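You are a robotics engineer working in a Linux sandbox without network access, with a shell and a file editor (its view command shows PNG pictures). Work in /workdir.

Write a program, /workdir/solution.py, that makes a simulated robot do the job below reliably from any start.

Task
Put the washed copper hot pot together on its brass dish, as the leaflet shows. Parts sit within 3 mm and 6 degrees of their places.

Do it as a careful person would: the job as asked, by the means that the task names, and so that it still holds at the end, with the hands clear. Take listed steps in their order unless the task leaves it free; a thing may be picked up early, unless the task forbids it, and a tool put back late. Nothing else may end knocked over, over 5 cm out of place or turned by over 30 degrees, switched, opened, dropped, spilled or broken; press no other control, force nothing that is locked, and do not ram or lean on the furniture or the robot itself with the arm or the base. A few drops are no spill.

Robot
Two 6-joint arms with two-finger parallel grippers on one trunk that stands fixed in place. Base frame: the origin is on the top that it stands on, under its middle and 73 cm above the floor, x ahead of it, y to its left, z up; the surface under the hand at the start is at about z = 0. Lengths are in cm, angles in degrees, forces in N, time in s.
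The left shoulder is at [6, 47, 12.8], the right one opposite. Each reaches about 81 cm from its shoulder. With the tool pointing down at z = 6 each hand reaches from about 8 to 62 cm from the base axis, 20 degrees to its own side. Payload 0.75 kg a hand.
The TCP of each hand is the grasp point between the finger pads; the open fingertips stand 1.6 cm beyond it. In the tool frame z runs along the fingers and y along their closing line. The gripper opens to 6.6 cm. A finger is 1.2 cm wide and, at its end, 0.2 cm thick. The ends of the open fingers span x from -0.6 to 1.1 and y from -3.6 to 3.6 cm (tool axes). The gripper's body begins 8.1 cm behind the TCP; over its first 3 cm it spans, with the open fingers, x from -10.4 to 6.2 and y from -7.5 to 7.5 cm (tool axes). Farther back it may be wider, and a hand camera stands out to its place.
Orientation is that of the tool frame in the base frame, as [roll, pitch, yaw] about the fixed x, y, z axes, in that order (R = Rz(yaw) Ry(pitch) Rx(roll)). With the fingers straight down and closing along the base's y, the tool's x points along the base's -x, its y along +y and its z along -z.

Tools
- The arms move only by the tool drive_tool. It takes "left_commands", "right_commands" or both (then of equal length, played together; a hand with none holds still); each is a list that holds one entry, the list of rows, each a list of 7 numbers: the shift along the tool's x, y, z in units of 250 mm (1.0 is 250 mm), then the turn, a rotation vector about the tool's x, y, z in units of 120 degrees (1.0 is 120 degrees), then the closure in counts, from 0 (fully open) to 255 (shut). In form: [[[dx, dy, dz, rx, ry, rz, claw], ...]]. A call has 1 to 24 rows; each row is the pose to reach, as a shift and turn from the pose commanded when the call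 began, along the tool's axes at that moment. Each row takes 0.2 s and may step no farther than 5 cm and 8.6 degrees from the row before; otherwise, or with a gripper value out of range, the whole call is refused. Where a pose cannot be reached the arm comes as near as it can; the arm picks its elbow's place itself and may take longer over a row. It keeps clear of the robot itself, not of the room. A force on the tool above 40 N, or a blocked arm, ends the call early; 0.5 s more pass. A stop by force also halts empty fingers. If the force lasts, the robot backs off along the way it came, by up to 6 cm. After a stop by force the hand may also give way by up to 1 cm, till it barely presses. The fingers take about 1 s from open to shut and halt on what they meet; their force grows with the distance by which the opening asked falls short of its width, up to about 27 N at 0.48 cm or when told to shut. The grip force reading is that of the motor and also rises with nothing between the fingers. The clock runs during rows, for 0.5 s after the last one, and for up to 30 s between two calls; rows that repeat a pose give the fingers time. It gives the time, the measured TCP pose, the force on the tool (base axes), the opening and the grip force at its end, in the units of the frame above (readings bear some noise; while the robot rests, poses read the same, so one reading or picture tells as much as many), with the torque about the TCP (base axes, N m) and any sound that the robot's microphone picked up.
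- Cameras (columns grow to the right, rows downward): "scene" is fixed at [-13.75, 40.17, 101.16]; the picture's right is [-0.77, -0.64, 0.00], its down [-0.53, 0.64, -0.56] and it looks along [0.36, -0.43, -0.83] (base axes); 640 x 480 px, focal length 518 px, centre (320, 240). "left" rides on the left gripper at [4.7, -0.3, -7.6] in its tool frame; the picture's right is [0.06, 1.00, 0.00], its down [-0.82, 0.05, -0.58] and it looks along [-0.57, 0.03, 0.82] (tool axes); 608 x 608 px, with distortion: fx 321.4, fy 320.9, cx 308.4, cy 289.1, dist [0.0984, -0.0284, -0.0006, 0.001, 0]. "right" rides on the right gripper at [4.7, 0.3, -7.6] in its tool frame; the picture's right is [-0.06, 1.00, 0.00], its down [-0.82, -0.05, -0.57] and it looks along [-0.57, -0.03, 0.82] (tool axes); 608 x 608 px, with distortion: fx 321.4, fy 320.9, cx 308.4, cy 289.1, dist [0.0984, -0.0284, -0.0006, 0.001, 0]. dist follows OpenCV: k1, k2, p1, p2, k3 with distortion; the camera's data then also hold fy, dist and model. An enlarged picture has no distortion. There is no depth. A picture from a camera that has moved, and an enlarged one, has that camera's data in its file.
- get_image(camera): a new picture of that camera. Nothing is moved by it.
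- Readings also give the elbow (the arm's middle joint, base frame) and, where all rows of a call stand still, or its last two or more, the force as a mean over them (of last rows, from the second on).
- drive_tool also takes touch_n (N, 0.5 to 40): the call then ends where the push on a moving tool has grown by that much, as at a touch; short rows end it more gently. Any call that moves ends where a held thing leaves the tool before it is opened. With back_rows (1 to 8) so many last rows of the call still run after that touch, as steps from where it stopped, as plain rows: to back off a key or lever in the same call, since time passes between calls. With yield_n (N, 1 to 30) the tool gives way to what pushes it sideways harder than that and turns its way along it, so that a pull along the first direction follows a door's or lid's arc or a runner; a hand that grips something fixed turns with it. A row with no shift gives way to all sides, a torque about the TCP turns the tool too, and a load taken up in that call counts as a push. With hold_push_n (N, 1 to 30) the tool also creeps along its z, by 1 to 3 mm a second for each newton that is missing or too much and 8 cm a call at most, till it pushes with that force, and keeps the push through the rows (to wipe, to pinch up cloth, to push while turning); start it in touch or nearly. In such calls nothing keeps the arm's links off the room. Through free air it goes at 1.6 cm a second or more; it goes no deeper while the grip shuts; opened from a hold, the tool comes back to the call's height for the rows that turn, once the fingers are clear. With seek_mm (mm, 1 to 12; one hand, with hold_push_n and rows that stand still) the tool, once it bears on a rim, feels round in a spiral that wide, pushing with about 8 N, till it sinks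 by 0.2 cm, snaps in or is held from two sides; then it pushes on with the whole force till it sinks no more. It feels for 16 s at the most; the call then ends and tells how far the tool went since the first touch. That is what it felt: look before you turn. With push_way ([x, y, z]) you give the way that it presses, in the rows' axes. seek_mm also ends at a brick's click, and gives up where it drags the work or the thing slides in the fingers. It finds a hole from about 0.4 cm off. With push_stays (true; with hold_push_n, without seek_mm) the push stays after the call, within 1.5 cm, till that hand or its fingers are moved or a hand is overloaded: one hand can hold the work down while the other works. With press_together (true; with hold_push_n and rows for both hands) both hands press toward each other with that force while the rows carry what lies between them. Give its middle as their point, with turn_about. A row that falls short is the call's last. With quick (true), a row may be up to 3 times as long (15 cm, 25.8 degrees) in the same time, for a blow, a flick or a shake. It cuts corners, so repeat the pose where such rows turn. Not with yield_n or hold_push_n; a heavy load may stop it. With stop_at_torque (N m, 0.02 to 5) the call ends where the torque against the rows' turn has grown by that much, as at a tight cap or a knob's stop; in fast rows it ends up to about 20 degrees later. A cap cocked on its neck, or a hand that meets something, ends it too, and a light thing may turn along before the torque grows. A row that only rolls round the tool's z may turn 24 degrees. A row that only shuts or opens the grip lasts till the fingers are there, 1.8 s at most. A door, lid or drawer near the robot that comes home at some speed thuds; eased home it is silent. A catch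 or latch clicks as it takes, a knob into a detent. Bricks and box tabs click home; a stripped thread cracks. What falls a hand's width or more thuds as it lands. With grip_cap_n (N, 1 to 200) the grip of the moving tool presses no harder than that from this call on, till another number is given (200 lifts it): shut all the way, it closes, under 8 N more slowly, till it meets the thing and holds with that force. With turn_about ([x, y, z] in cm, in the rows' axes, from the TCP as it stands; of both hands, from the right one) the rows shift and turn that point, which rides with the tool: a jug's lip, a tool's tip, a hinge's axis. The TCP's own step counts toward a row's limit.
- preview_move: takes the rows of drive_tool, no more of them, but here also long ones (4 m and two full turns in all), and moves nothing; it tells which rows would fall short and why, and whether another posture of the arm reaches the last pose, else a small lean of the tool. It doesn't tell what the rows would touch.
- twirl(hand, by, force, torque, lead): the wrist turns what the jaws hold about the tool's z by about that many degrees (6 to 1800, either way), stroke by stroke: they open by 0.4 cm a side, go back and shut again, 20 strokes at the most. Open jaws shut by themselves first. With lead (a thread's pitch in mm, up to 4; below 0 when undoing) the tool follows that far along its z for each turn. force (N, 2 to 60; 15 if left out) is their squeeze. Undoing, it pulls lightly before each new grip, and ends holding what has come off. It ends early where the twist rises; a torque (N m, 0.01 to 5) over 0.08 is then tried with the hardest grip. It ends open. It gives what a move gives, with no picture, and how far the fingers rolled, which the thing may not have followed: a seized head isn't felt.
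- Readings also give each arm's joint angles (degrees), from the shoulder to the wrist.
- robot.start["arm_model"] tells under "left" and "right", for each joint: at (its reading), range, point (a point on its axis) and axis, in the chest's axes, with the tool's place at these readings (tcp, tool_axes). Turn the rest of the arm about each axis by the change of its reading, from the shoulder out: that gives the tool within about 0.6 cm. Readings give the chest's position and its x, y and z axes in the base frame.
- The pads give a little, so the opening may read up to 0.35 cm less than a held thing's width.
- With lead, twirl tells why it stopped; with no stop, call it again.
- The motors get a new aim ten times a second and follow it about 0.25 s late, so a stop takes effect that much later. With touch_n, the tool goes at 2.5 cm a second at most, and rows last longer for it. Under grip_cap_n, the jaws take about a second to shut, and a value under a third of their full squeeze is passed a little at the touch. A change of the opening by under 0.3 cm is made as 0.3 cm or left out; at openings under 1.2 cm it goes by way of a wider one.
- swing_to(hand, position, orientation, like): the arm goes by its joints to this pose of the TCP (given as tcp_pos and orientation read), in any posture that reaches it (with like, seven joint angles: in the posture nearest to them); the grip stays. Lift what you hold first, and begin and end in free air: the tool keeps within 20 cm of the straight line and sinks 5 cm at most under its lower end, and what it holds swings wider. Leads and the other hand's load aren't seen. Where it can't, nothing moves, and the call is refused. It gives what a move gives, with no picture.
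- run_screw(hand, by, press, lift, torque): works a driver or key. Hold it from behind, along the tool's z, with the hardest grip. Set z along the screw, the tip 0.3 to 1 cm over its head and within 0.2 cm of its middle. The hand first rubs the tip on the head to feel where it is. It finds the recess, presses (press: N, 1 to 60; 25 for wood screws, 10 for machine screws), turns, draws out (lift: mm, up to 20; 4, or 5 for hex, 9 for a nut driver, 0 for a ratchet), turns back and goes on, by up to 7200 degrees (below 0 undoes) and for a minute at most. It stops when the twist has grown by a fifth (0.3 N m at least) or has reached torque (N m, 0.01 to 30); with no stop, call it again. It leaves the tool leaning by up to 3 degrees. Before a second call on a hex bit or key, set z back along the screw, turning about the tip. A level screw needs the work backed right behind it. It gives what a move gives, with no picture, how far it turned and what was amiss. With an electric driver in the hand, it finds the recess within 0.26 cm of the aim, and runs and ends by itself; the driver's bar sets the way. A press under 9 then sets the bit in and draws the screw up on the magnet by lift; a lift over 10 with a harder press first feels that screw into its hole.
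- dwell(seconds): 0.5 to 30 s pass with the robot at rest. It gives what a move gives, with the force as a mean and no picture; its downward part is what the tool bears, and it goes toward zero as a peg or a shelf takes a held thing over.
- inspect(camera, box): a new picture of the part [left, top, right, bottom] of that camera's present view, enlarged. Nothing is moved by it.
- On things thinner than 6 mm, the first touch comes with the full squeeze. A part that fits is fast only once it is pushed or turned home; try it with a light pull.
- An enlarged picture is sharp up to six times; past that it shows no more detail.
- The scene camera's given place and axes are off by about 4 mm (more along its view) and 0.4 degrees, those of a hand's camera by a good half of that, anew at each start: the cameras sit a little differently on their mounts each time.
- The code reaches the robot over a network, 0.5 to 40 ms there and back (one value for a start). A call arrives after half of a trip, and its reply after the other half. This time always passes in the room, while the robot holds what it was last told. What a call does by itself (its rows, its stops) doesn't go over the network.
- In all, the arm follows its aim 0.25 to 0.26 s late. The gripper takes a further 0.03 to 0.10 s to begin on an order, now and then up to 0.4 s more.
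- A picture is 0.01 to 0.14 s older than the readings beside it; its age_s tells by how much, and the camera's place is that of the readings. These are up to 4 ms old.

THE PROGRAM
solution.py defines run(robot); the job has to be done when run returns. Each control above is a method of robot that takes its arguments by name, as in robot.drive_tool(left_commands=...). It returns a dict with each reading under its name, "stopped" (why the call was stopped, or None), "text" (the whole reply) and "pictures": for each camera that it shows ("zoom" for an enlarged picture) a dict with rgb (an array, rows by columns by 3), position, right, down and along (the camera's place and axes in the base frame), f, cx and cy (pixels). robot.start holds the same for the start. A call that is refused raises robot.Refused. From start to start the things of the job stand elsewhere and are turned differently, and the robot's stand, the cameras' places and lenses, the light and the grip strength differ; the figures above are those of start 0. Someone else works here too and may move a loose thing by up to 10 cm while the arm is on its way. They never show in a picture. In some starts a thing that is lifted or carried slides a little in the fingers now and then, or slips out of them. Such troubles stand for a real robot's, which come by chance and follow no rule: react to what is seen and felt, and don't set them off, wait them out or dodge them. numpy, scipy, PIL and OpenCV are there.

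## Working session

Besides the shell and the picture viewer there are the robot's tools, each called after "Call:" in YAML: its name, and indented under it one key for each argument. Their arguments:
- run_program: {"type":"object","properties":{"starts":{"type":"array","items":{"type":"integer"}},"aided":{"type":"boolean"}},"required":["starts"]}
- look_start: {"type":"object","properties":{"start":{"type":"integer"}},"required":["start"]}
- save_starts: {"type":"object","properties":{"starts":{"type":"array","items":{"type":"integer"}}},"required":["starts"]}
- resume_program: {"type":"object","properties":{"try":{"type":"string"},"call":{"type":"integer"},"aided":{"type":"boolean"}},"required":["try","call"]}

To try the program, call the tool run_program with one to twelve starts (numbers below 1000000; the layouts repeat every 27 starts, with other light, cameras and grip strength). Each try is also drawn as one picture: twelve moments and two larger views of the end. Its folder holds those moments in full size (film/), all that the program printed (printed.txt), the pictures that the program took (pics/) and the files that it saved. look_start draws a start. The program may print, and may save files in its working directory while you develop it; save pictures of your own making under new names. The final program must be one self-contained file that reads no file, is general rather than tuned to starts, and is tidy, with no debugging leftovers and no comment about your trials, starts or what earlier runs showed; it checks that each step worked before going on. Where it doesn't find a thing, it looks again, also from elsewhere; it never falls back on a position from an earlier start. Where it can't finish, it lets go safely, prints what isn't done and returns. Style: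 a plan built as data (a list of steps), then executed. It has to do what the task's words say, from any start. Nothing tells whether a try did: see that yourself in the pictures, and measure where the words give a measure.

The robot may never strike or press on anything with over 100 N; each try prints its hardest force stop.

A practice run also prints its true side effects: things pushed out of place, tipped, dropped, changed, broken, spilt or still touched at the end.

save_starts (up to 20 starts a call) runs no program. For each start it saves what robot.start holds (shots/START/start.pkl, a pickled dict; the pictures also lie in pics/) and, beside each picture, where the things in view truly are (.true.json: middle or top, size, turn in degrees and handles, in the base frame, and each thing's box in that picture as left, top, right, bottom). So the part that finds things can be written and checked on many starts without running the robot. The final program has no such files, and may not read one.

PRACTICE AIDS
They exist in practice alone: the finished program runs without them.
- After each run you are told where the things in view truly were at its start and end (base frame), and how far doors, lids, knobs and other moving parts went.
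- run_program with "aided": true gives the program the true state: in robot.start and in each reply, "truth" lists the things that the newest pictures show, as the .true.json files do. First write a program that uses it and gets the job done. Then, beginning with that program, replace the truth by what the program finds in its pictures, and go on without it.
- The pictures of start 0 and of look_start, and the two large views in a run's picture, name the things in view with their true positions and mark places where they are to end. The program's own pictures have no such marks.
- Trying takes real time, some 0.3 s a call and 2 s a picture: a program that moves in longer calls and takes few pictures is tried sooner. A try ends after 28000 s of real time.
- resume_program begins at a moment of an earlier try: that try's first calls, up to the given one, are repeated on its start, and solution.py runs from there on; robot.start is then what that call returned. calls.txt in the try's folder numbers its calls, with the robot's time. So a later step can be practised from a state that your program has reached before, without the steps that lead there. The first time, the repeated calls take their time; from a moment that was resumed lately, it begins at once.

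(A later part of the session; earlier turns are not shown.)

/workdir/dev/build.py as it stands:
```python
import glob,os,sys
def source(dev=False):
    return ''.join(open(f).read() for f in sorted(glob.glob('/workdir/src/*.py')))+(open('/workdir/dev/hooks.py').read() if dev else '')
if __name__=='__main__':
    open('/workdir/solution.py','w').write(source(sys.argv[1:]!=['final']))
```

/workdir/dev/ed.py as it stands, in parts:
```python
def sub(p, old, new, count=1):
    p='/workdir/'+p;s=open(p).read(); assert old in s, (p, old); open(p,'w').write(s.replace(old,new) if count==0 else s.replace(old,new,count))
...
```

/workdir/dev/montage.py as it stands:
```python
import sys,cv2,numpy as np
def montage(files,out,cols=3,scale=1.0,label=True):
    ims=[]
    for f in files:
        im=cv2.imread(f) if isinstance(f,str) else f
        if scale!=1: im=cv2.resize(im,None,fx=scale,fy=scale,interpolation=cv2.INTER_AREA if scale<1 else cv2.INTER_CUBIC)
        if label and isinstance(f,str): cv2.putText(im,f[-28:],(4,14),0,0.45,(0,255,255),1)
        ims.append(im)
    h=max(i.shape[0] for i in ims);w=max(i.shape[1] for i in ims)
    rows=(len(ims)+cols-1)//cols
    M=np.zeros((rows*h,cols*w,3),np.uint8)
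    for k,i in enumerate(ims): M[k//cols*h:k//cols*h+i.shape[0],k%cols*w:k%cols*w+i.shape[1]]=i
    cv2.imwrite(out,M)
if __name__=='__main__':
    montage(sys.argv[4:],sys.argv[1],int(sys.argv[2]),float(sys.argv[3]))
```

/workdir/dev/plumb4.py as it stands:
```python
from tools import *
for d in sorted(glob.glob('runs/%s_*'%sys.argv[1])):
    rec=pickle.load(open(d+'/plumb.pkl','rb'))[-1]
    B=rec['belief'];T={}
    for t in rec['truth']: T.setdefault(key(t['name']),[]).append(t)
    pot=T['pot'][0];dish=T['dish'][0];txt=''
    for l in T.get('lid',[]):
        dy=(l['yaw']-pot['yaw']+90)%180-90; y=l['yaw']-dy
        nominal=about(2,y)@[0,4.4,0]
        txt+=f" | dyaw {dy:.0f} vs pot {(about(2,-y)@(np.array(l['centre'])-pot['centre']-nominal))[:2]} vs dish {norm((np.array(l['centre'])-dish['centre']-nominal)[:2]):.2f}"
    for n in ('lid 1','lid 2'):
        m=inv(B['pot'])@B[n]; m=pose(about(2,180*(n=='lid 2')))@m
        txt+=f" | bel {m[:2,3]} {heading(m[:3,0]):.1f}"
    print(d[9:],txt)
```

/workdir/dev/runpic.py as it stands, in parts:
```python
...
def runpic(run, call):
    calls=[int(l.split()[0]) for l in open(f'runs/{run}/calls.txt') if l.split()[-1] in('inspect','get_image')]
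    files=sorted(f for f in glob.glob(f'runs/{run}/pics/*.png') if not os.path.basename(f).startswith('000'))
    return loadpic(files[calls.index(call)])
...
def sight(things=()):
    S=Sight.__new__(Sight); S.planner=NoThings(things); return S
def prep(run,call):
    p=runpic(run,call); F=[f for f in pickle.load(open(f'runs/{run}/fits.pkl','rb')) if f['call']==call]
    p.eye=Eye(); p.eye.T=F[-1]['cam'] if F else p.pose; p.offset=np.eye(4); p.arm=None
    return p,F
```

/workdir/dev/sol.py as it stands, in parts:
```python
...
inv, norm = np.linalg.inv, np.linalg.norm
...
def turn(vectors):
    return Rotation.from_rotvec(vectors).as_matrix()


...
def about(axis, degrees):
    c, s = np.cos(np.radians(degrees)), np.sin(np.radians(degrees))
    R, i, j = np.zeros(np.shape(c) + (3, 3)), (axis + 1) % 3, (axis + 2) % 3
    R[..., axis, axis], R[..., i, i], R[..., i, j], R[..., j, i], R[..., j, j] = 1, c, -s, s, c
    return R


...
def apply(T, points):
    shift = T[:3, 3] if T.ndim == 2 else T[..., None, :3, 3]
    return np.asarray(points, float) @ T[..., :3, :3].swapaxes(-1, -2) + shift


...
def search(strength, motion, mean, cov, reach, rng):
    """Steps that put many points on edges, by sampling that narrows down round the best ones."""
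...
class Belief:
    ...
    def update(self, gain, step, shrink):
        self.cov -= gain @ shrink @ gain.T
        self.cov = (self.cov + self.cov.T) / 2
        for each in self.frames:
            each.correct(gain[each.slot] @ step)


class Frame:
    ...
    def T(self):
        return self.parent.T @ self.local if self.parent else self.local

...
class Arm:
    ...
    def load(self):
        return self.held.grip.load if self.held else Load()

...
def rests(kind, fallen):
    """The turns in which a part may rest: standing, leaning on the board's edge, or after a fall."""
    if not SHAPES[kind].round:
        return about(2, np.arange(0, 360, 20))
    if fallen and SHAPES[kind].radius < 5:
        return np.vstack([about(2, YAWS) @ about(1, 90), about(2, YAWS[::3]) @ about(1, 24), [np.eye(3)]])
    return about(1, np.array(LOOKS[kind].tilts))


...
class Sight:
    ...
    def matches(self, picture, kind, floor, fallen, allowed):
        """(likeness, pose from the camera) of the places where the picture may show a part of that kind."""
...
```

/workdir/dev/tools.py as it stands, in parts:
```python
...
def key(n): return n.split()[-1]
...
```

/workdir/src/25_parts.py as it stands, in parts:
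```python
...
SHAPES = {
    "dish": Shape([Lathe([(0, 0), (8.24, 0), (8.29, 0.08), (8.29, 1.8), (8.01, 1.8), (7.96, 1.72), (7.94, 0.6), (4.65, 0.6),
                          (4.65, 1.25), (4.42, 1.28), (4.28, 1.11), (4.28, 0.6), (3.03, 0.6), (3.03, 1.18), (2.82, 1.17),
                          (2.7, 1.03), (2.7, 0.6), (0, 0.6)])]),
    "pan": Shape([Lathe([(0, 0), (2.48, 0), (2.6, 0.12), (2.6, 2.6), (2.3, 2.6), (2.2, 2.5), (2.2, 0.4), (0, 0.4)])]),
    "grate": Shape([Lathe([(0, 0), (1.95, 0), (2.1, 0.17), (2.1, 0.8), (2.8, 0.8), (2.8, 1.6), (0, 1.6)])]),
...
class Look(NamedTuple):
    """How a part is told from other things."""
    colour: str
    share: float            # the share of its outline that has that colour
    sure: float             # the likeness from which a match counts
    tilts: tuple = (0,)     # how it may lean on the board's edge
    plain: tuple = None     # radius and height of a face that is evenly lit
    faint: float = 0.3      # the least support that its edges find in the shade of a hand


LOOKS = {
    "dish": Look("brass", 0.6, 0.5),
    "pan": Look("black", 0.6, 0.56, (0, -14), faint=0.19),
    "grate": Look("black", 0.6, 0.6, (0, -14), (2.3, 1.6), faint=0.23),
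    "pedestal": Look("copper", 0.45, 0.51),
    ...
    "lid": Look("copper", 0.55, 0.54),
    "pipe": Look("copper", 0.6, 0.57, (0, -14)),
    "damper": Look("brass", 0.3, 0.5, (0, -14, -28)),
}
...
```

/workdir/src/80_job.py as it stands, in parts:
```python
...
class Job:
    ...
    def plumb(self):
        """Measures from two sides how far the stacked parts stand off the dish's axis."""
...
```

```bash
cd /workdir; export OMP_NUM_THREADS=1; cat > dev/plumb6.py <<'EOF'
from tools import *
res={}
for d in sorted(glob.glob('runs/%s_*'%sys.argv[1])):
    rec=pickle.load(open(d+'/plumb.pkl','rb'))[-1];B=rec['belief']
    tr={key(t['name']):np.array(t['centre'][:2]) for t in rec['truth']}
    for n in ('pedestal','pot','pipe','damper'):
        if n in tr:
            t=tr[n]-tr['dish'];res.setdefault((n,'truth'),[]).append(t)
            res.setdefault((n,'err'),[]).append((apply(B[n],SHAPES[n].middle)-B['dish'][:3,3])[:2]-t)
for k,v in res.items():
    v=np.array(v);print(k,len(v),'mean',v.mean(0).round(3),'rms',np.sqrt((v**2).mean(0)).round(3),'max',norm(v,axis=1).max().round(3))
EOF
python3 dev/plumb6.py 037; python3 dev/plumb4.py 037; grep -h PLUMB runs/037_*/log.txt | sed 's/array//g' | head -50; grep -n -E "TROUBLE|ADOPT|overlook|RECOVER" runs/037_start449/log.txt | head -70
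```

```text
('pedestal', 'truth') 12 mean [0.025 0.033] rms [0.076 0.091] max 0.141
('pedestal', 'err') 12 mean [ 0.017 -0.016] rms [0.052 0.057] max 0.118
('pot', 'truth') 12 mean [-0.     0.008] rms [0.082 0.096] max 0.2
('pot', 'err') 12 mean [0.03  0.033] rms [0.068 0.067] max 0.206
('pipe', 'truth') 12 mean [ 0.008 -0.   ] rms [0.076 0.058] max 0.141
('pipe', 'err') 12 mean [0.039 0.006] rms [0.082 0.067] max 0.241
('damper', 'truth') 12 mean [-0.033  0.   ] rms [0.082 0.091] max 0.224
('damper', 'err') 12 mean [ 0.061 -0.009] rms [0.106 0.068] max 0.221
start419  | dyaw 0 vs pot [ 0.    -0.016] vs dish 0.16 | dyaw 0 vs pot [-0.071 -0.087] vs dish 0.09 | bel [-0.076 -0.123] 0.0 | bel [-0.034 -0.006] 0.8
start424  | dyaw 0 vs pot [-0.041 -0.026] vs dish 0.08 | dyaw 0 vs pot [-0.024  0.072] vs dish 0.05 | bel [-0.034  0.001] 0.0 | bel [ 0.055 -0.015] 0.0
start427  | dyaw 0 vs pot [ 0.024 -0.007] vs dish 0.12 | dyaw 1 vs pot [-0.052 -0.072] vs dish 0.12 | bel [ 0.053 -0.158] 0.8 | bel [ 0.001 -0.118] -1.5
start428  | dyaw 0 vs pot [-0.034  0.027] vs dish 0.06 | dyaw 0 vs pot [ 0.061 -0.004] vs dish 0.04 | bel [ 0.028 -0.02 ] -1.0 | bel [ 0.019 -0.029] 0.3
start431  | dyaw -1 vs pot [ 0.077 -0.001] vs dish 0.10 | dyaw 0 vs pot [-0.125 -0.097] vs dish 0.02 | bel [-0.072 -0.077] 0.1 | bel [0.059 0.018] -0.6
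start445  | dyaw 0 vs pot [-0.005 -0.086] vs dish 0.23 | dyaw -1 vs pot [ 0.065 -0.014] vs dish 0.14 | bel [-0.055 -0.083] -0.0 | bel [ 0.077 -0.021] -0.7
start446  | dyaw 1 vs pot [-0.085  0.055] vs dish 0.10 | dyaw 1 vs pot [-0.012 -0.014] vs dish 0.02 | bel [0.069 0.005] 0.4 | bel [-0.047  0.024] 0.5
start447  | dyaw 0 vs pot [0.034 0.072] vs dish 0.12 | dyaw 0 vs pot [-0.011 -0.017] vs dish 0.18 | bel [-0.032  0.023] 0.1 | bel [0.004 0.007] 0.3
start448  | dyaw 1 vs pot [-0.1    0.093] vs dish 0.26 | dyaw 1 vs pot [-0.014  0.042] vs dish 0.17 | bel [0.026 0.041] 0.5 | bel [-0.027 -0.007] 0.0
start449  | dyaw 0 vs pot [ 0.031 -0.146] vs dish 0.15 | dyaw 1 vs pot [-0.092  0.041] vs dish 0.10 | bel [ 0.113 -0.105] 0.0 | bel [-0.133  0.046] 0.9
start450  | dyaw 0 vs pot [ 0.004 -0.032] vs dish 0.03 | dyaw 0 vs pot [ 0.004 -0.032] vs dish 0.03 | bel [-0.001  0.02 ] -0.4 | bel [-0.014 -0.064] 0.1
start451  | dyaw -1 vs pot [0.121 0.103] vs dish 0.24 | dyaw 0 vs pot [-0.079  0.099] vs dish 0.08 | bel [0.004 0.034] -0.4 | bel [-0.009  0.004] 0.1
[204] PLUMB [('pedestal', ([0.07, 0.04])), ('pot', ([0.04, 0.03]))]
[209] PLUMBED [('pedestal', ([0.09, 0.06])), ('pot', ([0.05, 0.05]))]
[302] PLUMB [('pedestal', ([0.12, 0.04])), ('pot', ([0.05, 0.03]))]
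[307] PLUMBED [('pedestal', ([0.13, 0.07])), ('pot', ([0.07, 0.08]))]
[216] PLUMB [('pedestal', ([-0.  , -0.06])), ('pot', ([-0.05,  0.04]))]
[222] PLUMBED [('pedestal', ([ 0.01, -0.08])), ('pot', ([-0.04, -0.01]))]
[321] PLUMB [('pedestal', ([ 0.02, -0.06])), ('pot', ([ 0.01, -0.04]))]
[327] PLUMBED [('pedestal', ([ 0.01, -0.06])), ('pot', ([ 0.02, -0.03]))]
[186] PLUMB [('pedestal', ([-0.04, -0.02])), ('pot', ([-0.07, -0.03]))]
[191] PLUMBED [('pedestal', ([0.03, 0.07])), ('pot', ([-0.01,  0.12]))]
[292] PLUMB [('pedestal', ([0.04, 0.08])), ('pot', ([-0.02,  0.11]))]
[297] PLUMBED [('pedestal', ([-0.01,  0.05])), ('pot', ([-0.09,  0.11]))]
[212] PLUMB [('pedestal', ([0.01, 0.08])), ('pot', ([ 0.08, -0.04]))]
[217] PLUMBED [('pedestal', ([0.11, 0.01])), ('pot', ([ 0.13, -0.09]))]
[312] PLUMB [('pedestal', ([ 0.08, -0.01])), ('pot', ([ 0.08, -0.08]))]
[317] PLUMBED [('pedestal', ([0.08, 0.02])), ('pot', ([ 0.03, -0.01]))]
[212] PLUMB [('pedestal', ([0.11, 0.04])), ('pot', ([ 0.04, -0.04]))]
[219] PLUMBED [('pedestal', ([0.1 , 0.06])), ('pot', ([0.12, 0.06]))]
[343] PLUMB [('pedestal', ([0.1 , 0.06])), ('pot', ([0.14, 0.07]))]
[350] PLUMBED [('pedestal', ([0.11, 0.05])), ('pot', ([0.15, 0.05]))]
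[206] PLUMB [('pedestal', ([ 0.06, -0.03])), ('pot', ([ 0.02, -0.03]))]
[213] PLUMBED [('pedestal', ([0.05, 0.01])), ('pot', ([0.03, 0.  ]))]
[337] PLUMB [('pedestal', ([ 0.08, -0.  ])), ('pot', ([ 0.07, -0.04]))]
[344] PLUMBED [('pedestal', ([0.06, 0.  ])), ('pot', ([ 0.09, -0.09]))]
[200] PLUMB [('pedestal', ([-0.03, -0.06])), ('pot', ([ 0.02, -0.05]))]
[205] PLUMBED [('pedestal', ([ 0.03, -0.03])), ('pot', ([ 0.03, -0.04]))]
[301] PLUMB [('pedestal', ([ 0.03, -0.05])), ('pot', ([-0.  , -0.05]))]
[306] PLUMBED [('pedestal', ([ 0.  , -0.02])), ('pot', ([-0.  , -0.05]))]
[210] PLUMB [('pedestal', ([0.01, 0.1 ])), ('pot', ([-0.08, -0.04]))]
[217] PLUMBED [('pedestal', ([-0.03,  0.04])), ('pot', ([-0.08, -0.03]))]
[241] PLUMB [('pedestal', ([-0.03,  0.04])), ('pot', ([-0.08, -0.04]))]
[247] PLUMBED [('pedestal', ([-0.04,  0.04])), ('pot', ([-0.08, -0.04]))]
[339] PLUMB [('pedestal', ([-0.05,  0.02])), ('pot', ([-0.09, -0.05]))]
[346] PLUMBED [('pedestal', ([-0.04,  0.03])), ('pot', ([-0.07, -0.02]))]
[176] PLUMB [('pedestal', ([-0.06,  0.08])), ('pot', ([-0.07,  0.16]))]
[183] PLUMBED [('pedestal', ([-0.04,  0.1 ])), ('pot', ([-0.06,  0.22]))]
[318] PLUMB [('pedestal', ([-0.07,  0.12])), ('pot', ([-0.09,  0.24]))]
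[325] PLUMBED [('pedestal', ([-0.07,  0.07])), ('pot', ([-0.08,  0.22]))]
[302] PLUMB [('pedestal', ([ 0.1 , -0.01])), ('pot', ([0.09, 0.06]))]
[307] PLUMBED [('pedestal', ([0.09, 0.02])), ('pot', ([0.09, 0.09]))]
[415] PLUMB [('pedestal', ([0.09, 0.02])), ('pot', ([0.09, 0.09]))]
[420] PLUMBED [('pedestal', ([0.12, 0.01])), ('pot', ([0.05, 0.06]))]
[221] PLUMB [('pedestal', ([0.1 , 0.01])), ('pot', ([0.06, 0.07]))]
[228] PLUMBED [('pedestal', ([0.07, 0.02])), ('pot', ([0.07, 0.12]))]
[367] PLUMB [('pedestal', ([0.07, 0.05])), ('pot', ([0.08, 0.16]))]
[374] PLUMBED [('pedestal', ([0.07, 0.04])), ('pot', ([0.09, 0.16]))]
[227] PLUMB [('pedestal', ([ 0.02, -0.08])), ('pot', ([-0.01, -0.08]))]
[233] PLUMBED [('pedestal', ([ 0. , -0.1])), ('pot', ([-0.01, -0.1 ]))]
[324] PLUMB [('pedestal', ([ 0.02, -0.09])), ('pot', ([ 0.  , -0.07]))]
[330] PLUMBED [('pedestal', ([ 0.01, -0.08])), ('pot', ([ 0.01, -0.07]))]
13:[6]  ADOPT pot scene [ 42.19 -27.7    6.73] tilt 0
15:[6]  ADOPT dish scene [37.56 -2.28  1.74] tilt 0
29:[6]  ADOPT grate scene [ 17.46 -15.01   1.46] tilt 0
31:[6]  ADOPT pan scene [14.34 11.59  1.36] tilt 1
33:[6]  ADOPT pipe scene [ 22.8  -35.85   3.98] tilt 1
35:[6]  ADOPT pedestal scene [47.88 20.72  3.99] tilt 0
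36:[6]  overlook left [37.5  -2.29  0.8 ] lost ['lid 1', 'lid 2', 'damper']
44:[8]  overlook right [38.03 -2.1   0.8 ] lost ['lid 1', 'lid 2', 'damper']
51:[11]  overlook left [14.91 11.66  1.3 ] lost ['lid 1', 'lid 2', 'damper']
61:[14]  overlook left [30. 38.  0.] lost ['lid 1', 'lid 2', 'damper']
68:[16]  ADOPT lid 1 left [26.56 41.54  2.22] tilt 1
70:[16]  ADOPT lid 2 left [47.95 43.95  2.11] tilt 1
71:[16]  overlook right [ 30. -38.   0.] lost ['damper']
79:[19]  overlook left [22. 10.  0.] lost ['damper']
90:[22]  overlook right [ 22. -10.   0.] lost ['damper']
101:[25]  overlook left [42. 18.  0.] lost ['damper']
107:[28]  overlook right [ 42. -18.   0.] lost ['damper']
116:[31]  overlook left [14. 28.  0.] lost ['damper']
128:[34]  overlook right [ 14. -28.   0.] lost ['damper']
142:[37]  overlook left [42. 52.  0.] lost ['damper']
147:[40]  overlook right [ 42. -52.   0.] lost ['damper']
151:[43]  overlook right [ 18. -62.   0.] lost ['damper']
154:[45]  overlook left [18. 62.  0.] lost ['damper']
158:[48]  overlook right [30. 38.  0.] lost ['damper']
160:[49]  overlook left [ 30. -38.   0.] lost ['damper']
161:[49]  overlook right [22. 10.  0.] lost ['damper']
169:[52]  overlook left [ 22. -10.   0.] lost ['damper']
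179:[57]  overlook right [42. 18.  0.] lost ['damper']
186:[62]  overlook left [ 42. -18.   0.] lost ['damper']
193:[67]  overlook right [14. 28.  0.] lost ['damper']
199:[72]  overlook left [ 14. -28.   0.] lost ['damper']
204:[77]  overlook right [42. 52.  0.] lost ['damper']
206:[79]  overlook left [ 42. -52.   0.] lost ['damper']
207:[79]  overlook left [ 18. -62.   0.] lost ['damper']
208:[79]  overlook right [18. 62.  0.] lost ['damper']
209:[79] TROUBLE in survey not found: damper
210:[79] RECOVER
222:[83]  ADOPT pot scene [ 42.65 -27.57   5.86] tilt 0
236:[83]  ADOPT grate scene [ 17.88 -14.69   1.3 ] tilt 1
238:[83]  ADOPT pan scene [14.82 11.79  1.2 ] tilt 1
240:[83]  ADOPT pipe scene [ 23.14 -35.4    3.8 ] tilt 0
242:[83]  ADOPT pedestal scene [48.46 20.72  3.65] tilt 0
243:[83]  overlook left [14.82 11.79  1.2 ] lost ['lid 1', 'lid 2', 'damper']
252:[85]  overlook left [48.46 20.74  3.65] lost ['lid 1', 'lid 2', 'damper']
258:[87]  overlook left [26.32 41.34  0.  ] lost ['lid 1', 'lid 2', 'damper']
264:[89]  ADOPT lid 1 left [26.3  41.44  2.18] tilt 1
266:[89]  ADOPT lid 2 left [47.1  43.98  2.28] tilt 2
267:[89]  overlook left [30. 38.  0.] lost ['damper']
273:[91]  overlook right [ 30. -38.   0.] lost ['damper']
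282:[94]  ADOPT damper right [ 26.15 -43.17   1.71] tilt 21
535:[242] TROUBLE in pick the pot is not where it was
536:[242] RECOVER
555:[250]  ADOPT pot scene [ 34.63 -29.79   5.97] tilt 0
556:[250]  overlook right [ 34.63 -29.79   5.97] lost []
```

```bash
cd /workdir; grep -n -E "match damper|overlook right|ADOPT damper" runs/037_start449/log.txt | head -50 | cut -c1-200; ls runs/037_start449/v | head -40
```

```text
16:[6]    match damper 0.6 False [(0.54, [38.0, -2.0, 1.0])]
17:[6]    match damper 0.6 False [(0.54, [38.0, -2.0, 1.0])]
43:[8]    match damper 0.6 False [(0.58, [38.0, -2.0, 1.0]), (0.5, [38.0, -1.0, 2.0])]
44:[8]  overlook right [38.03 -2.1   0.8 ] lost ['lid 1', 'lid 2', 'damper']
50:[11]    match damper 0.6 False [(0.64, [38.0, -2.0, 1.0]), (0.53, [38.0, -3.0, 2.0])]
71:[16]  overlook right [ 30. -38.   0.] lost ['damper']
78:[19]    match damper 0.6 False [(0.48, [26.0, -43.0, 1.0]), (0.45, [26.0, -43.0, 1.0])]
89:[22]    match damper 0.6 False [(0.44, [38.0, -1.0, 1.0])]
90:[22]  overlook right [ 22. -10.   0.] lost ['damper']
100:[25]    match damper 0.6 False [(0.43, [38.0, -2.0, 1.0])]
107:[28]  overlook right [ 42. -18.   0.] lost ['damper']
115:[31]    match damper 0.6 False [(0.37, [33.0, 2.0, 0.0])]
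127:[34]    match damper 0.6 False [(0.37, [39.0, 1.0, 1.0]), (0.39, [38.0, -1.0, 1.0])]
128:[34]  overlook right [ 14. -28.   0.] lost ['damper']
141:[37]    match damper 0.6 False [(0.35, [38.0, -3.0, 1.0])]
147:[40]  overlook right [ 42. -52.   0.] lost ['damper']
151:[43]  overlook right [ 18. -62.   0.] lost ['damper']
158:[48]  overlook right [30. 38.  0.] lost ['damper']
161:[49]  overlook right [22. 10.  0.] lost ['damper']
168:[52]    match damper 0.6 False [(0.6, [37.0, -2.0, 1.0])]
178:[57]    match damper 0.6 False [(0.6, [37.0, -2.0, 1.0]), (0.35, [38.0, 0.0, 1.0])]
179:[57]  overlook right [42. 18.  0.] lost ['damper']
193:[67]  overlook right [14. 28.  0.] lost ['damper']
204:[77]  overlook right [42. 52.  0.] lost ['damper']
208:[79]  overlook right [18. 62.  0.] lost ['damper']
223:[83]    match damper 0.6 False [(0.55, [38.0, -2.0, 1.0])]
224:[83]    match damper 0.6 False [(0.51, [38.0, -2.0, 1.0])]
257:[87]    match damper 0.6 False [(0.38, [38.0, -2.0, 1.0]), (0.4, [38.0, -1.0, 2.0])]
273:[91]  overlook right [ 30. -38.   0.] lost ['damper']
280:[94]    match damper 0.6 False [(0.65, [26.0, -43.0, 0.0]), (0.47, [26.0, -43.0, 1.0]), (0.42, [26.0, -43.0, 1.0])]
282:[94]  ADOPT damper right [ 26.15 -43.17   1.71] tilt 21
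556:[250]  overlook right [ 34.63 -29.79   5.97] lost []
0000_start_l.jpg
0000_start_r.jpg
0006_survey_s.jpg
0008_survey_l.jpg
0011_survey_r.jpg
0014_survey_l.jpg
0016_survey_l.jpg
0019_survey_r.jpg
0022_survey_l.jpg
0025_survey_r.jpg
0028_survey_l.jpg
0031_survey_r.jpg
0034_survey_l.jpg
0037_survey_r.jpg
0040_survey_l.jpg
0052_survey_r.jpg
0057_survey_l.jpg
0062_survey_r.jpg
0067_survey_l.jpg
0072_survey_r.jpg
0077_survey_l.jpg
0083_survey_s.jpg
0085_survey_l.jpg
0087_survey_l.jpg
0089_survey_l.jpg
0091_survey_l.jpg
0094_survey_r.jpg
0097_pickpan_r.jpg
0103_pickpan_r.jpg
0113_placepan_l.jpg
0114_placepan_r.jpg
0121_placepan_l.jpg
0122_placepan_r.jpg
0126_placepan_l.jpg
0127_placepan_r.jpg
0130_placepan_l.jpg
0131_placepan_r.jpg
0134_placepan_l.jpg
0135_placepan_r.jpg
0138_placepan_l.jpg
```

```bash
cd /workdir; cat src/35_search.py; cat dev/runpic.py; grep -n -B22 -A3 "did not close" runs/037_start447/log.txt | cut -c1-170
```

```text
def edge_maps(picture, level):
    """For eight directions, how well each pixel of the shrunken picture lies on an edge across it."""
    if level not in picture.maps:
        scale = 2 ** (-level / 2)
        small = cv2.resize(picture.rgb.astype(np.float32), None, fx=scale, fy=scale, interpolation=cv2.INTER_AREA)
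        small = cv2.GaussianBlur(small, (0, 0), 0.7)
        dx, dy = (cv2.Sobel(small, cv2.CV_32F, i, 1 - i, scale=1 / 8) for i in (1, 0))
        floor = 2 * picture.grain * scale + 0.02 * small.mean(axis=2)
        maps = []
        for c, s, _ in about(2, np.arange(8) * 22.5)[..., 0].astype(np.float32):
            across, lengthwise = norm(dx * c + dy * s, axis=2), norm(dx * s - dy * c, axis=2)
            beside = [cv2.warpAffine(across, np.float32([[1, 0, k * c], [0, 1, k * s]]), across.shape[::-1]) for k in (-1, 1)]
            clear = np.maximum(across - 1.5 * lengthwise - 0.5 * floor, 0) * (across >= np.maximum(*beside))
            lines = (3.2 * cv2.GaussianBlur(clear / (clear + floor), (0, 0), 1.1)).clip(0, 1)
            maps.append(np.pad(lines - 0.6 * cv2.GaussianBlur(lines, (0, 0), 4), 60))
        picture.maps[level] = maps
    return picture.maps[level]


def scan(picture, camera, shape, rests, floor, allowed):
    """Slides the shape's edges over the picture, in each resting turn. Returns (score, pose) of the likely places."""
    eye, found = camera[:3, 3], []

    def resting(pixel, R):
        ray = camera[:3, :3] @ np.r_[(pixel - picture.centre) / picture.focal, 1]
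        height = floor - ((shape.skin - shape.middle) @ R[2]).min()
        depth = (height - eye[2]) / min(ray[2], -1e-3)
        return pose(R, eye + depth * ray - R @ shape.middle), depth

    cells = np.ceil(picture.size / picture.focal / 0.26).astype(int)
    size = picture.size / cells
    for cell in product(*map(range, cells)):
        middle = (np.array(cell) + 0.5) * size
        T, depth = resting(middle, np.eye(3))
        zoom = picture.focal[0] / max(depth, 1e-3)
        if not 8 < depth < 2.3 * eye[2] or zoom * shape.radius < 7 or not allowed(T[:3, 3], 0.3 * depth):
            continue
        level = max(0, int(round(2 * np.log2(zoom * shape.radius ** 0.75 / 11))))
        scale, maps = 2 ** (-level / 2), edge_maps(picture, level)
        low = np.floor((middle - size / 2) * scale).astype(int)
        width, height = np.minimum(np.ceil(size * scale).astype(int) + 1, np.array(maps[0].shape[::-1]) - 120 - low)
        for R in rests:
            view = inv(camera) @ resting(middle, R)[0]
            points, tangents = shape.edges(inv(view)[:3, 3], 3.5 / (zoom * scale))
            if len(points) < 12:
                continue
            pixels = picture.project(apply(view, points))
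            way = picture.project(apply(view, points + 0.01 * tangents)) - pixels
            bins = np.rint(np.degrees(np.arctan2(way[:, 0], -way[:, 1])) / 22.5).astype(int) % 8
            corners = np.rint((pixels - middle) * scale).astype(int).clip(-60, 60) + low + 60
            score = sum(maps[k][v:v + height, u:u + width] for k, (u, v) in zip(bins, corners)) / len(bins)
            rows, columns = np.nonzero((score >= cv2.dilate(score, np.ones((11, 11)))) & (score > 0.13))
            for i in np.argsort(-score[rows, columns])[:5]:
                T = resting((low + [columns[i], rows[i]] + 0.5) / scale - 0.5, R)[0]
                if allowed(apply(T, shape.middle), 0):
                    found.append((float(score[rows[i], columns[i]]), T))
    return sorted(found, key=lambda item: -item[0])


def likeness(picture, camera, kind, found, screens):
    """From 0 to 1, how surely a fit shows a part of that kind: by its edges, its silhouette and its colour."""
    shape, look, view = SHAPES[kind], LOOKS[kind], inv(camera) @ found.T
    if found.share < 0.45:
        return 0.0
    eye, depth = inv(view)[:3, 3], apply(view, shape.middle)[2]

    def rays(where):
        return np.c_[(where - picture.centre) / picture.focal, np.ones(len(where))]

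    def covered(where):
        return shape.hides(apply(inv(view), rays(where) * (depth + 2 * shape.span)), eye)

    pixels, normals, motion, _ = outline(picture, camera, shape, found.T, screens)
    rim = covered(pixels + 1.5 * normals) != covered(pixels - 1.5 * normals)
    low, high = pixels.min(axis=0, initial=np.inf), pixels.max(axis=0, initial=0)
    if rim.sum() < 10:
        return 0.0
    silhouette = pull(*picture.peaks(pixels[rim], normals[rim], 4), motion[rim], np.zeros(6), 1.3)[0].mean()
    grid = low + (high - low) * np.array(list(product(np.linspace(-0.2, 1.2, 22), repeat=2)))
    grid = grid[picture.inside(grid) & ~screened(apply(camera, rays(grid) * depth), camera[:3, 3], screens)]
    within = covered(grid)
    if min(within.sum(), (~within).sum()) < 10:
        return 0.0
    red, yellow, light = (tint[0] for tint in picture.tints(grid[None]))
    matches = {"brass": (yellow > 0.3) & (yellow > 1.7 * red), "copper": (red > 0.22) & (yellow < 1.7 * red),
               "black": (np.hypot(red, yellow) < 0.25) & (light < np.percentile(light[~within], 70) - 0.25)}
    score = (found.support + silhouette) / 2 * min(1, matches[look.colour][within].mean() / look.share)
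    if look.plain:
        radius, height = look.plain
        face = np.vstack(Lathe.rings([(radius * k, height) for k in (0.3, 0.7, 1)], 0.5)[0])
        shade = np.log(picture.sample(picture.smooth, picture.project(apply(view, face))[None])[0].mean(axis=1) + 3)
        score *= np.mean(abs(shade - np.median(shade)) < 0.25)
    return score


def handle_yaw(picture, camera, shape, T, screens):
    """By how many degrees the brass handles stand off where T has them, or None if the picture leaves that open."""
    yaws, eye, along = np.arange(-90, 90), camera[:3, 3], np.linspace(0.15, 1, 7)[:, None]
    turned = T @ pose(about(2, yaws))
    points = apply(turned, np.vstack([a + along * (b - a) for a, b in shape.bars]))
    ends = apply(turned, np.repeat(shape.bars[:, 0], len(along), axis=0))
    across = 0.65 * unit(np.cross(points - ends, eye - points))
    pixels = picture.project(apply(inv(camera), [points, points + across, points - across]))
    seen = picture.inside(pixels).all(axis=0)
    seen[seen] = ~screened(points[seen], eye, screens + [(shape, T)])
    red, yellow, _ = np.array([picture.tints(each) for each in pixels]).swapaxes(0, 1)
    brass = yellow - 1.5 * red
    ridge = ((brass[0] - brass[1:].max(axis=0)) / 0.25).clip(0, 1) * (yellow[0] > np.maximum(0.15, 1.4 * red[0]))
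    score = gaussian_filter1d((seen * (ridge - 0.2)).sum(axis=1), 1.5, mode="wrap")
    best = score.argmax()
    before, here, after = score.take(best + np.arange(-1, 2), mode="wrap")
    if here < 8 + score[abs(wrap(yaws - yaws[best], 180)) > 15].max(initial=0):
        return None
    return yaws[best] + 0.5 * (after - before) / max(2 * here - before - after, 1e-6)
from tools import *
import os
def runpic(run, call):
    calls=[int(l.split()[0]) for l in open(f'runs/{run}/calls.txt') if l.split()[-1] in('inspect','get_image')]
    files=sorted(f for f in glob.glob(f'runs/{run}/pics/*.png') if not os.path.basename(f).startswith('000'))
    return loadpic(files[calls.index(call)])
class Eye: pass
class NoThings:
    arms=[]
    def __init__(s,things=()): s.things=things
    def known(s,*a): return s.things
def sight(things=()):
    S=Sight.__new__(Sight); S.planner=NoThings(things); return S
def prep(run,call):
    p=runpic(run,call); F=[f for f in pickle.load(open(f'runs/{run}/fits.pkl','rb')) if f['call']==call]
    p.eye=Eye(); p.eye.T=F[-1]['cam'] if F else p.pose; p.offset=np.eye(4); p.arm=None
    return p,F
153-[56]    fit s grate OK  0.81/102/1.0 step [ 0.03 -0.09 -0.11] [0. 0. 0.] chi 0.3 sd 0.65
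154-[56]    fit s lid 2 OK  0.71/27/0.1 step [-0.01  0.01 -0.02] [-0.1  0.1 -0. ] chi 0.3 sd 0.29
155-[56]    fit s lid 1 OK  0.68/199/1.0 step [ 0.   -0.01 -0.  ] [-0.1  0.2 -0.1] chi 0.5 sd 0.27
156-[56]    fit s dish OK  0.56/822/0.9 step [-0.25  0.41  0.4 ] [-0.5 -0.4  0.5] chi 2.3 sd 0.27
157-[56]    fit s pedestal OK  0.54/246/0.6 step [ 0.04 -0.05 -0.06] [-0.1 -0.1  0.1] chi 0.3 sd 0.45
158-[56] PICK grate right lean 0 [ 13.92 -14.59  -0.02] tilt 1 q [ 77.  20. 110.  -2.  49.   6.] t 116.7
159-[56]   route right 20 to [ 13.84 -14.42  10.48] zmax 24.9 q [ 78.  11. 103.  -2.  65.   6.]
160-[57]   grip 6.6 -> 6.59
161-[58]    fit r grate OK  0.63/164/1.0 step [-0.02  0.05 -0.16] [ 1.1  0.2 -0. ] chi 0.9 sd 0.29 0.63 0.65
162-[58]    fit r dish OK  0.54/164/0.2 step [-0.08 -0.06  0.01] [ 0.1 -0.1  0. ] chi 0.6 sd 0.19
163-[58]    fit r lid 2 OK  0.48/265/1.0 step [ 0.16  0.06 -0.05] [-2.   1.  -0.1] chi 2.5 sd 0.27
164-[58]    fit r lid 1 OK  0.56/223/1.0 step [-0.2   0.12  0.26] [-0.2  0.1  0.3] chi 2.0 sd 0.20
165-[58]    fit r pedestal OK  0.71/40/0.1 step [-0.01 -0.   -0.04] [ 0.1  0.1 -0.1] chi 0.4 sd 0.16
166-[59]   settle 1 calls, off [ 0.13 -0.02 -0.15] 0.6 sag [ 0.03 -0.47  0.1   0.9  -0.36 -0.39]
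167-[60]    fit r grate OK  0.66/171/1.0 step [-0.01  0.01 -0.05] [-0.8  0.6  0.1] chi 0.6 sd 0.22 0.66 0.66
168-[60]    fit r dish OK  0.57/88/0.1 step [ 0.01 -0.01 -0.01] [-0.  -0.1  0.1] chi 0.2 sd 0.15
169-[60]    fit r lid 2 OK  0.39/237/0.8 step [-0.03 -0.01  0.07] [-0.1  0.4  0.1] chi 0.7 sd 0.19
170-[60]   grip 6.6 -> 6.59
171-[60]   settle 0 calls, off [ 0.13 -0.05 -0.1 ] 1.0 sag [ 0.03 -0.47  0.1   0.9  -0.36 -0.39]
172-[61]   glide off [ 0.09 -0.02  0.51] lag-sag [ 0.08  0.89 -0.01  0.18 -0.44 -0.73]
173-[63]   settle 2 calls, off [0.11 0.02 0.51] 1.3 sag [ 0.16  0.37  0.18  1.01 -0.82 -1.62]
174-[63]   grip 6.6 -> 6.59
175:[63] TROUBLE in pick the fingers did not close on the grate
176-[63] RECOVER
177-[63]   grip 6.59 -> 6.59
178-[63]   grip 6.6 -> 6.59
```

```bash
cd /workdir; export OMP_NUM_THREADS=1; cat > /tmp/v.py <<'EOF'
import sys; sys.path.insert(0,'/workdir/dev')
from runpic import *
ims=[]
for c in (19,94,34,43):
    try:
        p=runpic('037_start449',c); ims.append((255*(p.rgb[:,:,::-1]/255.)**.7).astype(np.uint8))
    except Exception as e: print(c,e)
while len(ims)<4: ims.append(ims[0]*0)
cv2.imwrite('dev/m1.png',np.vstack([np.hstack(ims[:2]),np.hstack(ims[2:4])]))
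EOF
python3 /tmp/v.py; sed -n 147,158p runs/037_start449/log.txt | cut -c1-200
```

```text
[40]  overlook right [ 42. -52.   0.] lost ['damper']
[40]   route left 7 to [26.99 47.01 25.79] zmax 25.8 q [  1. -16.  99.  -3.  97.   3.]
[41]   route right 7 to [ 29.69 -50.24  22.59] zmax 25.4 q [ -9. -26. 114.   0.  69.  -6.]
[42]   grip 6.6 -> 6.6
[43]  overlook right [ 18. -62.   0.] lost ['damper']
[43]   route right 12 to [ 12.83 -55.47  24.4 ] zmax 24.4 q [-53. -45. 116.   0.  96.  -6.]
[44]   grip 6.6 -> 6.6
[45]  overlook left [18. 62.  0.] lost ['damper']
[45]   route right 13 to [ 26.99 -46.99  25.79] zmax 25.8 q [ -1. -17.  99.   0.  96.  -2.]
[46]   route left 13 to [13.1  55.58 24.39] zmax 25.7 q [ 50. -44. 116.  -2.  95.   4.]
[47]   grip 6.6 -> 6.6
[48]  overlook right [30. 38.  0.] lost ['damper']
```

View /workdir/dev/m1.png

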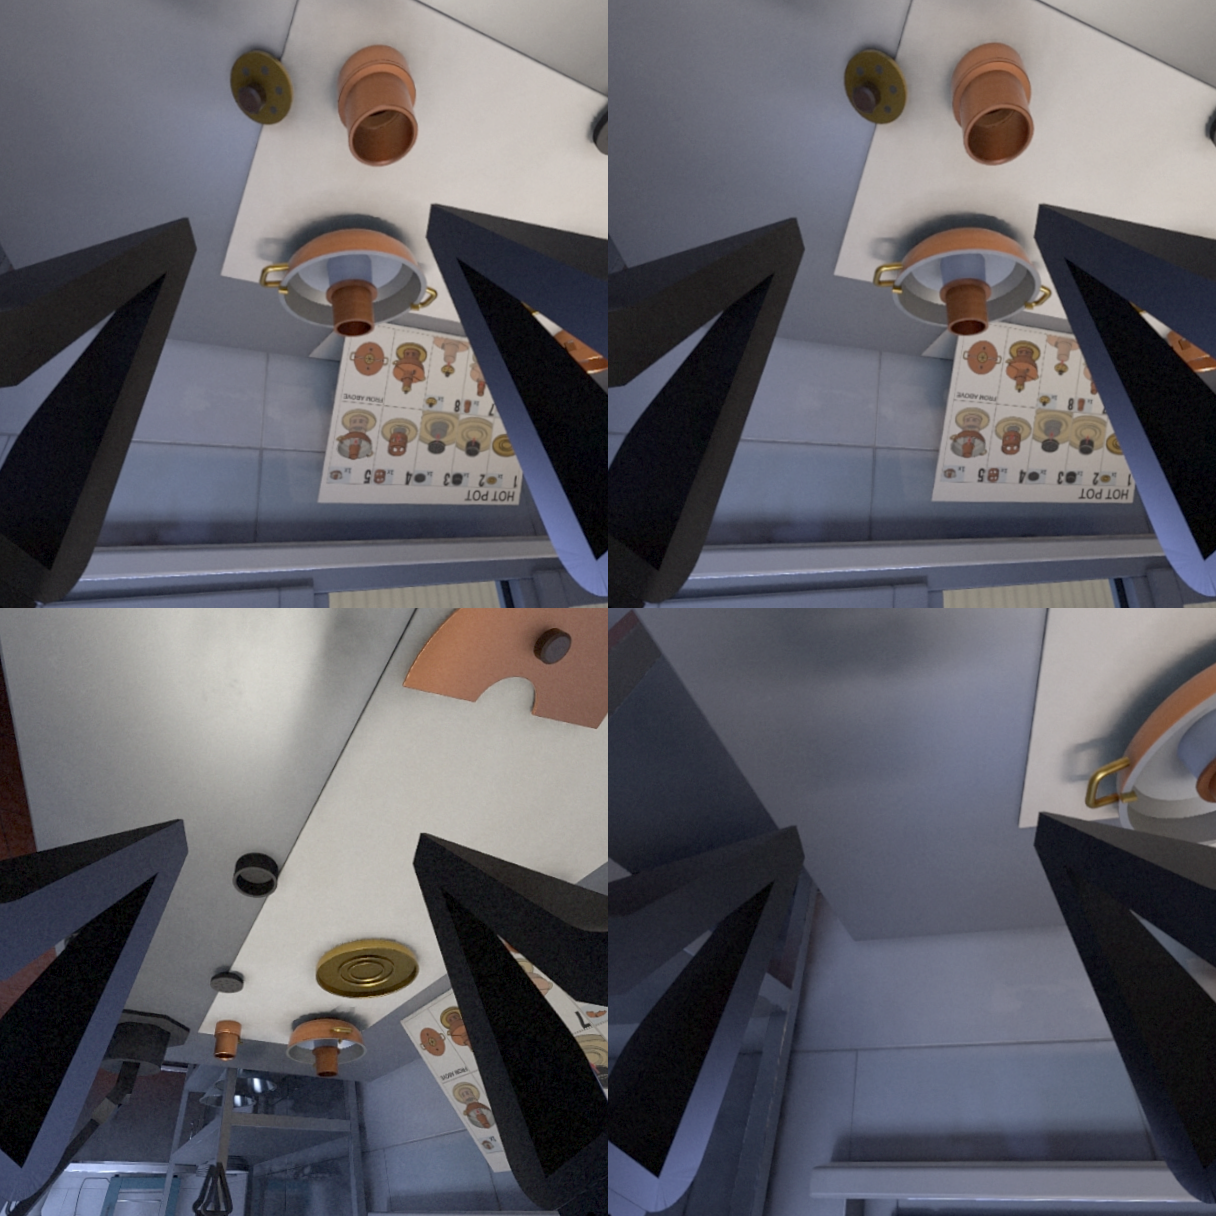

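```bash
cd /workdir; cat dev/det3.py; echo ------; cat dev/det2.py; echo -----; cat dev/adopts.py; ls shots | wc -l
```

```text
from det2 import *
rows=[]
for f in sorted(glob.glob('runs/*/survey.pkl')):
    s=int(f.split('start')[1].split('/')[0]);rb,out,U=load(s);job=Job(rb)
    for i,(k,r) in enumerate(out):
        arm={'left':job.arms[0],'right':job.arms[1],'scene':None}[k['camera']];data=list(r['pictures'].values())[0]
        for a in job.arms: setarm(a,camera_pose(data)@inv(a.mount) if a is arm else pose(DOWN,a.shoulder[:3,3]+[21,0,13]))
        pic=job.sight.wrap(arm,data);sh=SHAPES['pot']
        for q,V in job.sight.matches(pic,'pot',.6,False,on_table):
            T=pic.eye.T@V
            d,m,t=min(((norm((apply(T,sh.middle)-apply(truthpose(t),SHAPES[key(t['name'])].middle))[:2]),key(t['name']),t) for t in U),key=lambda x:x[0])
            y=None
            if m=='pot' and d<2.5 and q>.4:
                y=handle_yaw(pic,pic.eye.T@pic.offset,sh,T,job.sight.screens(arm))
                if y is not None: y=round(wrap(heading(T[:3,0])+y-t['yaw'],180),1)
            rows.append((s,i,k['camera'],round(q,2),m,round(d,1),y))
import collections
for s in sorted({r[0] for r in rows}):
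    best={}
    for r in rows:
        if r[0]==s and r[4]=='pot' and r[5]<2.5 and r[3]>best.get(r[1],(0,))[0]: best[r[1]]=(float(r[3]),r[2][0],r[6])
    print(s,list(best.values()),'false',sorted([(float(r[3]),r[4],float(r[5])) for r in rows if r[0]==s and not(r[4]=='pot' and r[5]<2.5)])[-2:])
------
from det1 import *
import sol
def setarm(arm,T):
    arm.note({arm.side+'_orientation':Rotation.from_matrix(T[:3,:3]).as_euler('xyz',degrees=True),arm.side+'_tcp_pos':T[:3,3],arm.side+'_opening':6.6})
if __name__=='__main__':
  rows=[]
  for s in map(int,sys.argv[1].split(',')):
    rb,out,U=load(s);job=Job(rb);t0=time.time()
    for i,(k,r) in enumerate(out):
        arm={'left':job.arms[0],'right':job.arms[1],'scene':None}[k['camera']];data=list(r['pictures'].values())[0]
        for a in job.arms: setarm(a,camera_pose(data)@inv(a.mount) if a is arm else pose(DOWN,a.shoulder[:3,3]+[21,0,13]))
        pic=job.sight.wrap(arm,data)
        for n,sh in SHAPES.items():
            for q,T in job.sight.matches(pic,n,.6,False,on_table):
                near=[(norm((apply(T,sh.middle)-apply(truthpose(t),SHAPES[key(t['name'])].middle))[:2]),key(t['name'])) for t in U];d,m=min(near)
                rows.append(dict(s=s,i=i,n=n,q=q,near=m if d<5 else '-',d=d,cam=k['camera'],p=T[:3,3]))
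    print(s,f'{time.time()-t0:.0f}s',flush=True)
  pickle.dump(rows,open(f'dev/det_{sys.argv[2]}.pkl','wb'))
-----
from tools import *
import re,glob
ALL=pickle.load(open('dev/truth.pkl','rb'))
tot=0
for d in sorted(glob.glob('runs/0[23]*_start*')):
    try: lines=open(d+'/log.txt').read().split('\n')
    except: continue
    s=int(d.split('start')[1])%27
    cur={};n=0
    for l in lines:
        if ' PICK ' in l or 'TROUBLE' in l: break
        m=re.match(r'\[(\d+)\]  ADOPT (\w+(?: \d)?) (\w+) \[(.*)\]',l)
        if m: cur[m[2]]=(m[3],np.array(m[4].split(),float))
        n+=' overlook' in l
    if not cur: continue
    tot+=1
    bad=[]
    for k,(cam,p) in cur.items():
        ds=[norm(np.array(t['centre'])[:2]-p[:2]) for t in ALL[s] if key(t['name'])==k.split()[0]]
        if ds and min(ds)>4: bad.append((k,cam,p.round().tolist(),round(min(ds))))
    if bad: print(d,n,bad)
print(tot)
27
```

```bash
cd /workdir; export OMP_NUM_THREADS=1; cat > /tmp/e.py <<'EOF'
import sys; sys.path.insert(0,'/workdir/dev')
from ed import *
sub('src/70_sight.py','''    return about(1, np.array(LOOKS[kind].tilts))
''','''    return turn(np.radians([(0, 0, 0)] + [(roll, pitch, 0) for roll, pitch in LOOKS[kind].leans]))
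''')
sub('src/70_sight.py',"leaning on the board's edge,","leaning on an edge of the board,")
sub('src/25_parts.py','''    tilts: tuple = (0,)     # how it may lean on the board's edge
''','''    leans: tuple = ()       # roll and pitch in which it may lean on an edge of the board
''')
sub('src/25_parts.py','''LOOKS = {''','''ASLANT = ((0, -14), (14, 0), (-14, 0))
LOOKS = {''')
sub('src/25_parts.py','0.56, (0, -14),','0.56, ASLANT,')
sub('src/25_parts.py','0.6, (0, -14), (2.3','0.6, ASLANT, (2.3')
sub('src/25_parts.py','0.57, (0, -14))','0.57, ASLANT)')
sub('src/25_parts.py','(0, -14, -28))','((0, -14), (0, -28), (22, 0), (-22, 0)))')
EOF
python3 /tmp/e.py; cat > dev/leantest.py <<'EOF'
from runpic import *
import sol,re
ALL=pickle.load(open('dev/truth.pkl','rb'))
NEW=dict(LOOKS);OLD={k:v._replace(leans=tuple(l for l in v.leans if l[0]==0)) for k,v in LOOKS.items()}
rows=[]
for d in sorted(sum((glob.glob(f'runs/{r}_*') for r in sys.argv[2:]),[])):
    r=d[5:];s=int(d.split('start')[1])%27
    first=int(re.search(r'\[(\d+)\] PICK',open(d+'/log.txt').read())[1])
    calls=[int(l.split()[0]) for l in open(d+'/calls.txt') if l.split()[-1] in('inspect','get_image')]
    for c in [c for c in calls if c<=first][:12]:
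        p,F=prep(r,c)
        for kind in('damper','pan','grate','pipe'):
            t=[t for t in ALL[s] if key(t['name'])==kind]
            if not t: continue
            t=t[0]
            out=[]
            for L in OLD,NEW:
                sol.LOOKS.update(L)
                m=[(q,apply(p.eye.T@V,SHAPES[kind].middle)) for q,V in sight().matches(p,kind,.6,False,on_table)]
                near=lambda x,t: norm(x[:2]-t['centre'][:2])
                out+=[max([q for q,x in m if near(x,t)<3],default=0),max([q for q,x in m if min(near(x,u)-max(u['size'][:2])/2 for u in ALL[s] if key(u['name']) in SHAPES)>1],default=0)]
            rows.append((r,c,kind,t['tilt'],*out))
    pickle.dump(rows,open(f'/tmp/lean_{sys.argv[1]}.pkl','wb'))
EOF
(timeout 560 python3 dev/leantest.py a 037 > /tmp/la.txt 2>&1 &) ; sleep 3; timeout 560 python3 dev/leantest.py b 035; cat /tmp/la.txt
cat > dev/leantest2.py <<'EOF'
from tools import *
rows=sum((pickle.load(open(f,'rb')) for f in glob.glob('/tmp/lean_*.pkl')),[])
print(len({r[0] for r in rows}))
for k in('damper','pan','grate','pipe'):
    v=np.array([r[4:] for r in rows if r[2]==k]);s=LOOKS[k].sure
    print(k,len(v),'true old/new',(v[:,0]>s).sum(),(v[:,2]>s).sum(),'false old/new',(v[:,1]>s).sum(),(v[:,3]>s).sum(),'maxfalse',v[:,1].max().round(2),v[:,3].max().round(2))
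    for r in rows:
        if r[2]==k and ((r[4]>s)!=(r[6]>s) or r[7]>s): print('   ',r[:4],np.array(r[4:]).round(2))
EOF
python3 dev/leantest2.py
```

```text
24
damper 215 true old/new 66 67 false old/new 1 0 maxfalse 0.5 0.31
    ('037_start449', 19, 'damper', 22) [0.48 0.   0.63 0.  ]
pan 207 true old/new 99 99 false old/new 0 1 maxfalse 0.45 0.59
    ('037_start449', 22, 'pan', 0) [0.56 0.3  0.77 0.04]
    ('035_start423', 27, 'pan', 0) [0.7  0.18 0.54 0.04]
    ('035_start429', 4, 'pan', 0) [0.71 0.02 0.68 0.59]
grate 215 true old/new 80 77 false old/new 0 0 maxfalse 0.35 0.51
    ('037_start427', 8, 'grate', 0) [0.6  0.12 0.6  0.12]
    ('037_start428', 11, 'grate', 0) [0.71 0.   0.57 0.18]
    ('037_start445', 14, 'grate', 1) [0.66 0.19 0.54 0.19]
    ('037_start447', 9, 'grate', 0) [0.59 0.   0.62 0.24]
    ('037_start448', 16, 'grate', 0) [0.56 0.06 0.64 0.06]
    ('037_start449', 4, 'grate', 0) [0.79 0.   0.5  0.27]
    ('035_start424', 16, 'grate', 0) [0.71 0.   0.56 0.  ]
    ('035_start425', 14, 'grate', 0) [0.38 0.26 0.61 0.08]
    ('035_start428', 11, 'grate', 0) [0.7  0.   0.54 0.18]
pipe 215 true old/new 79 78 false old/new 0 0 maxfalse 0.35 0.4
    ('035_start423', 15, 'pipe', 0) [0.69 0.   0.5  0.27]
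```

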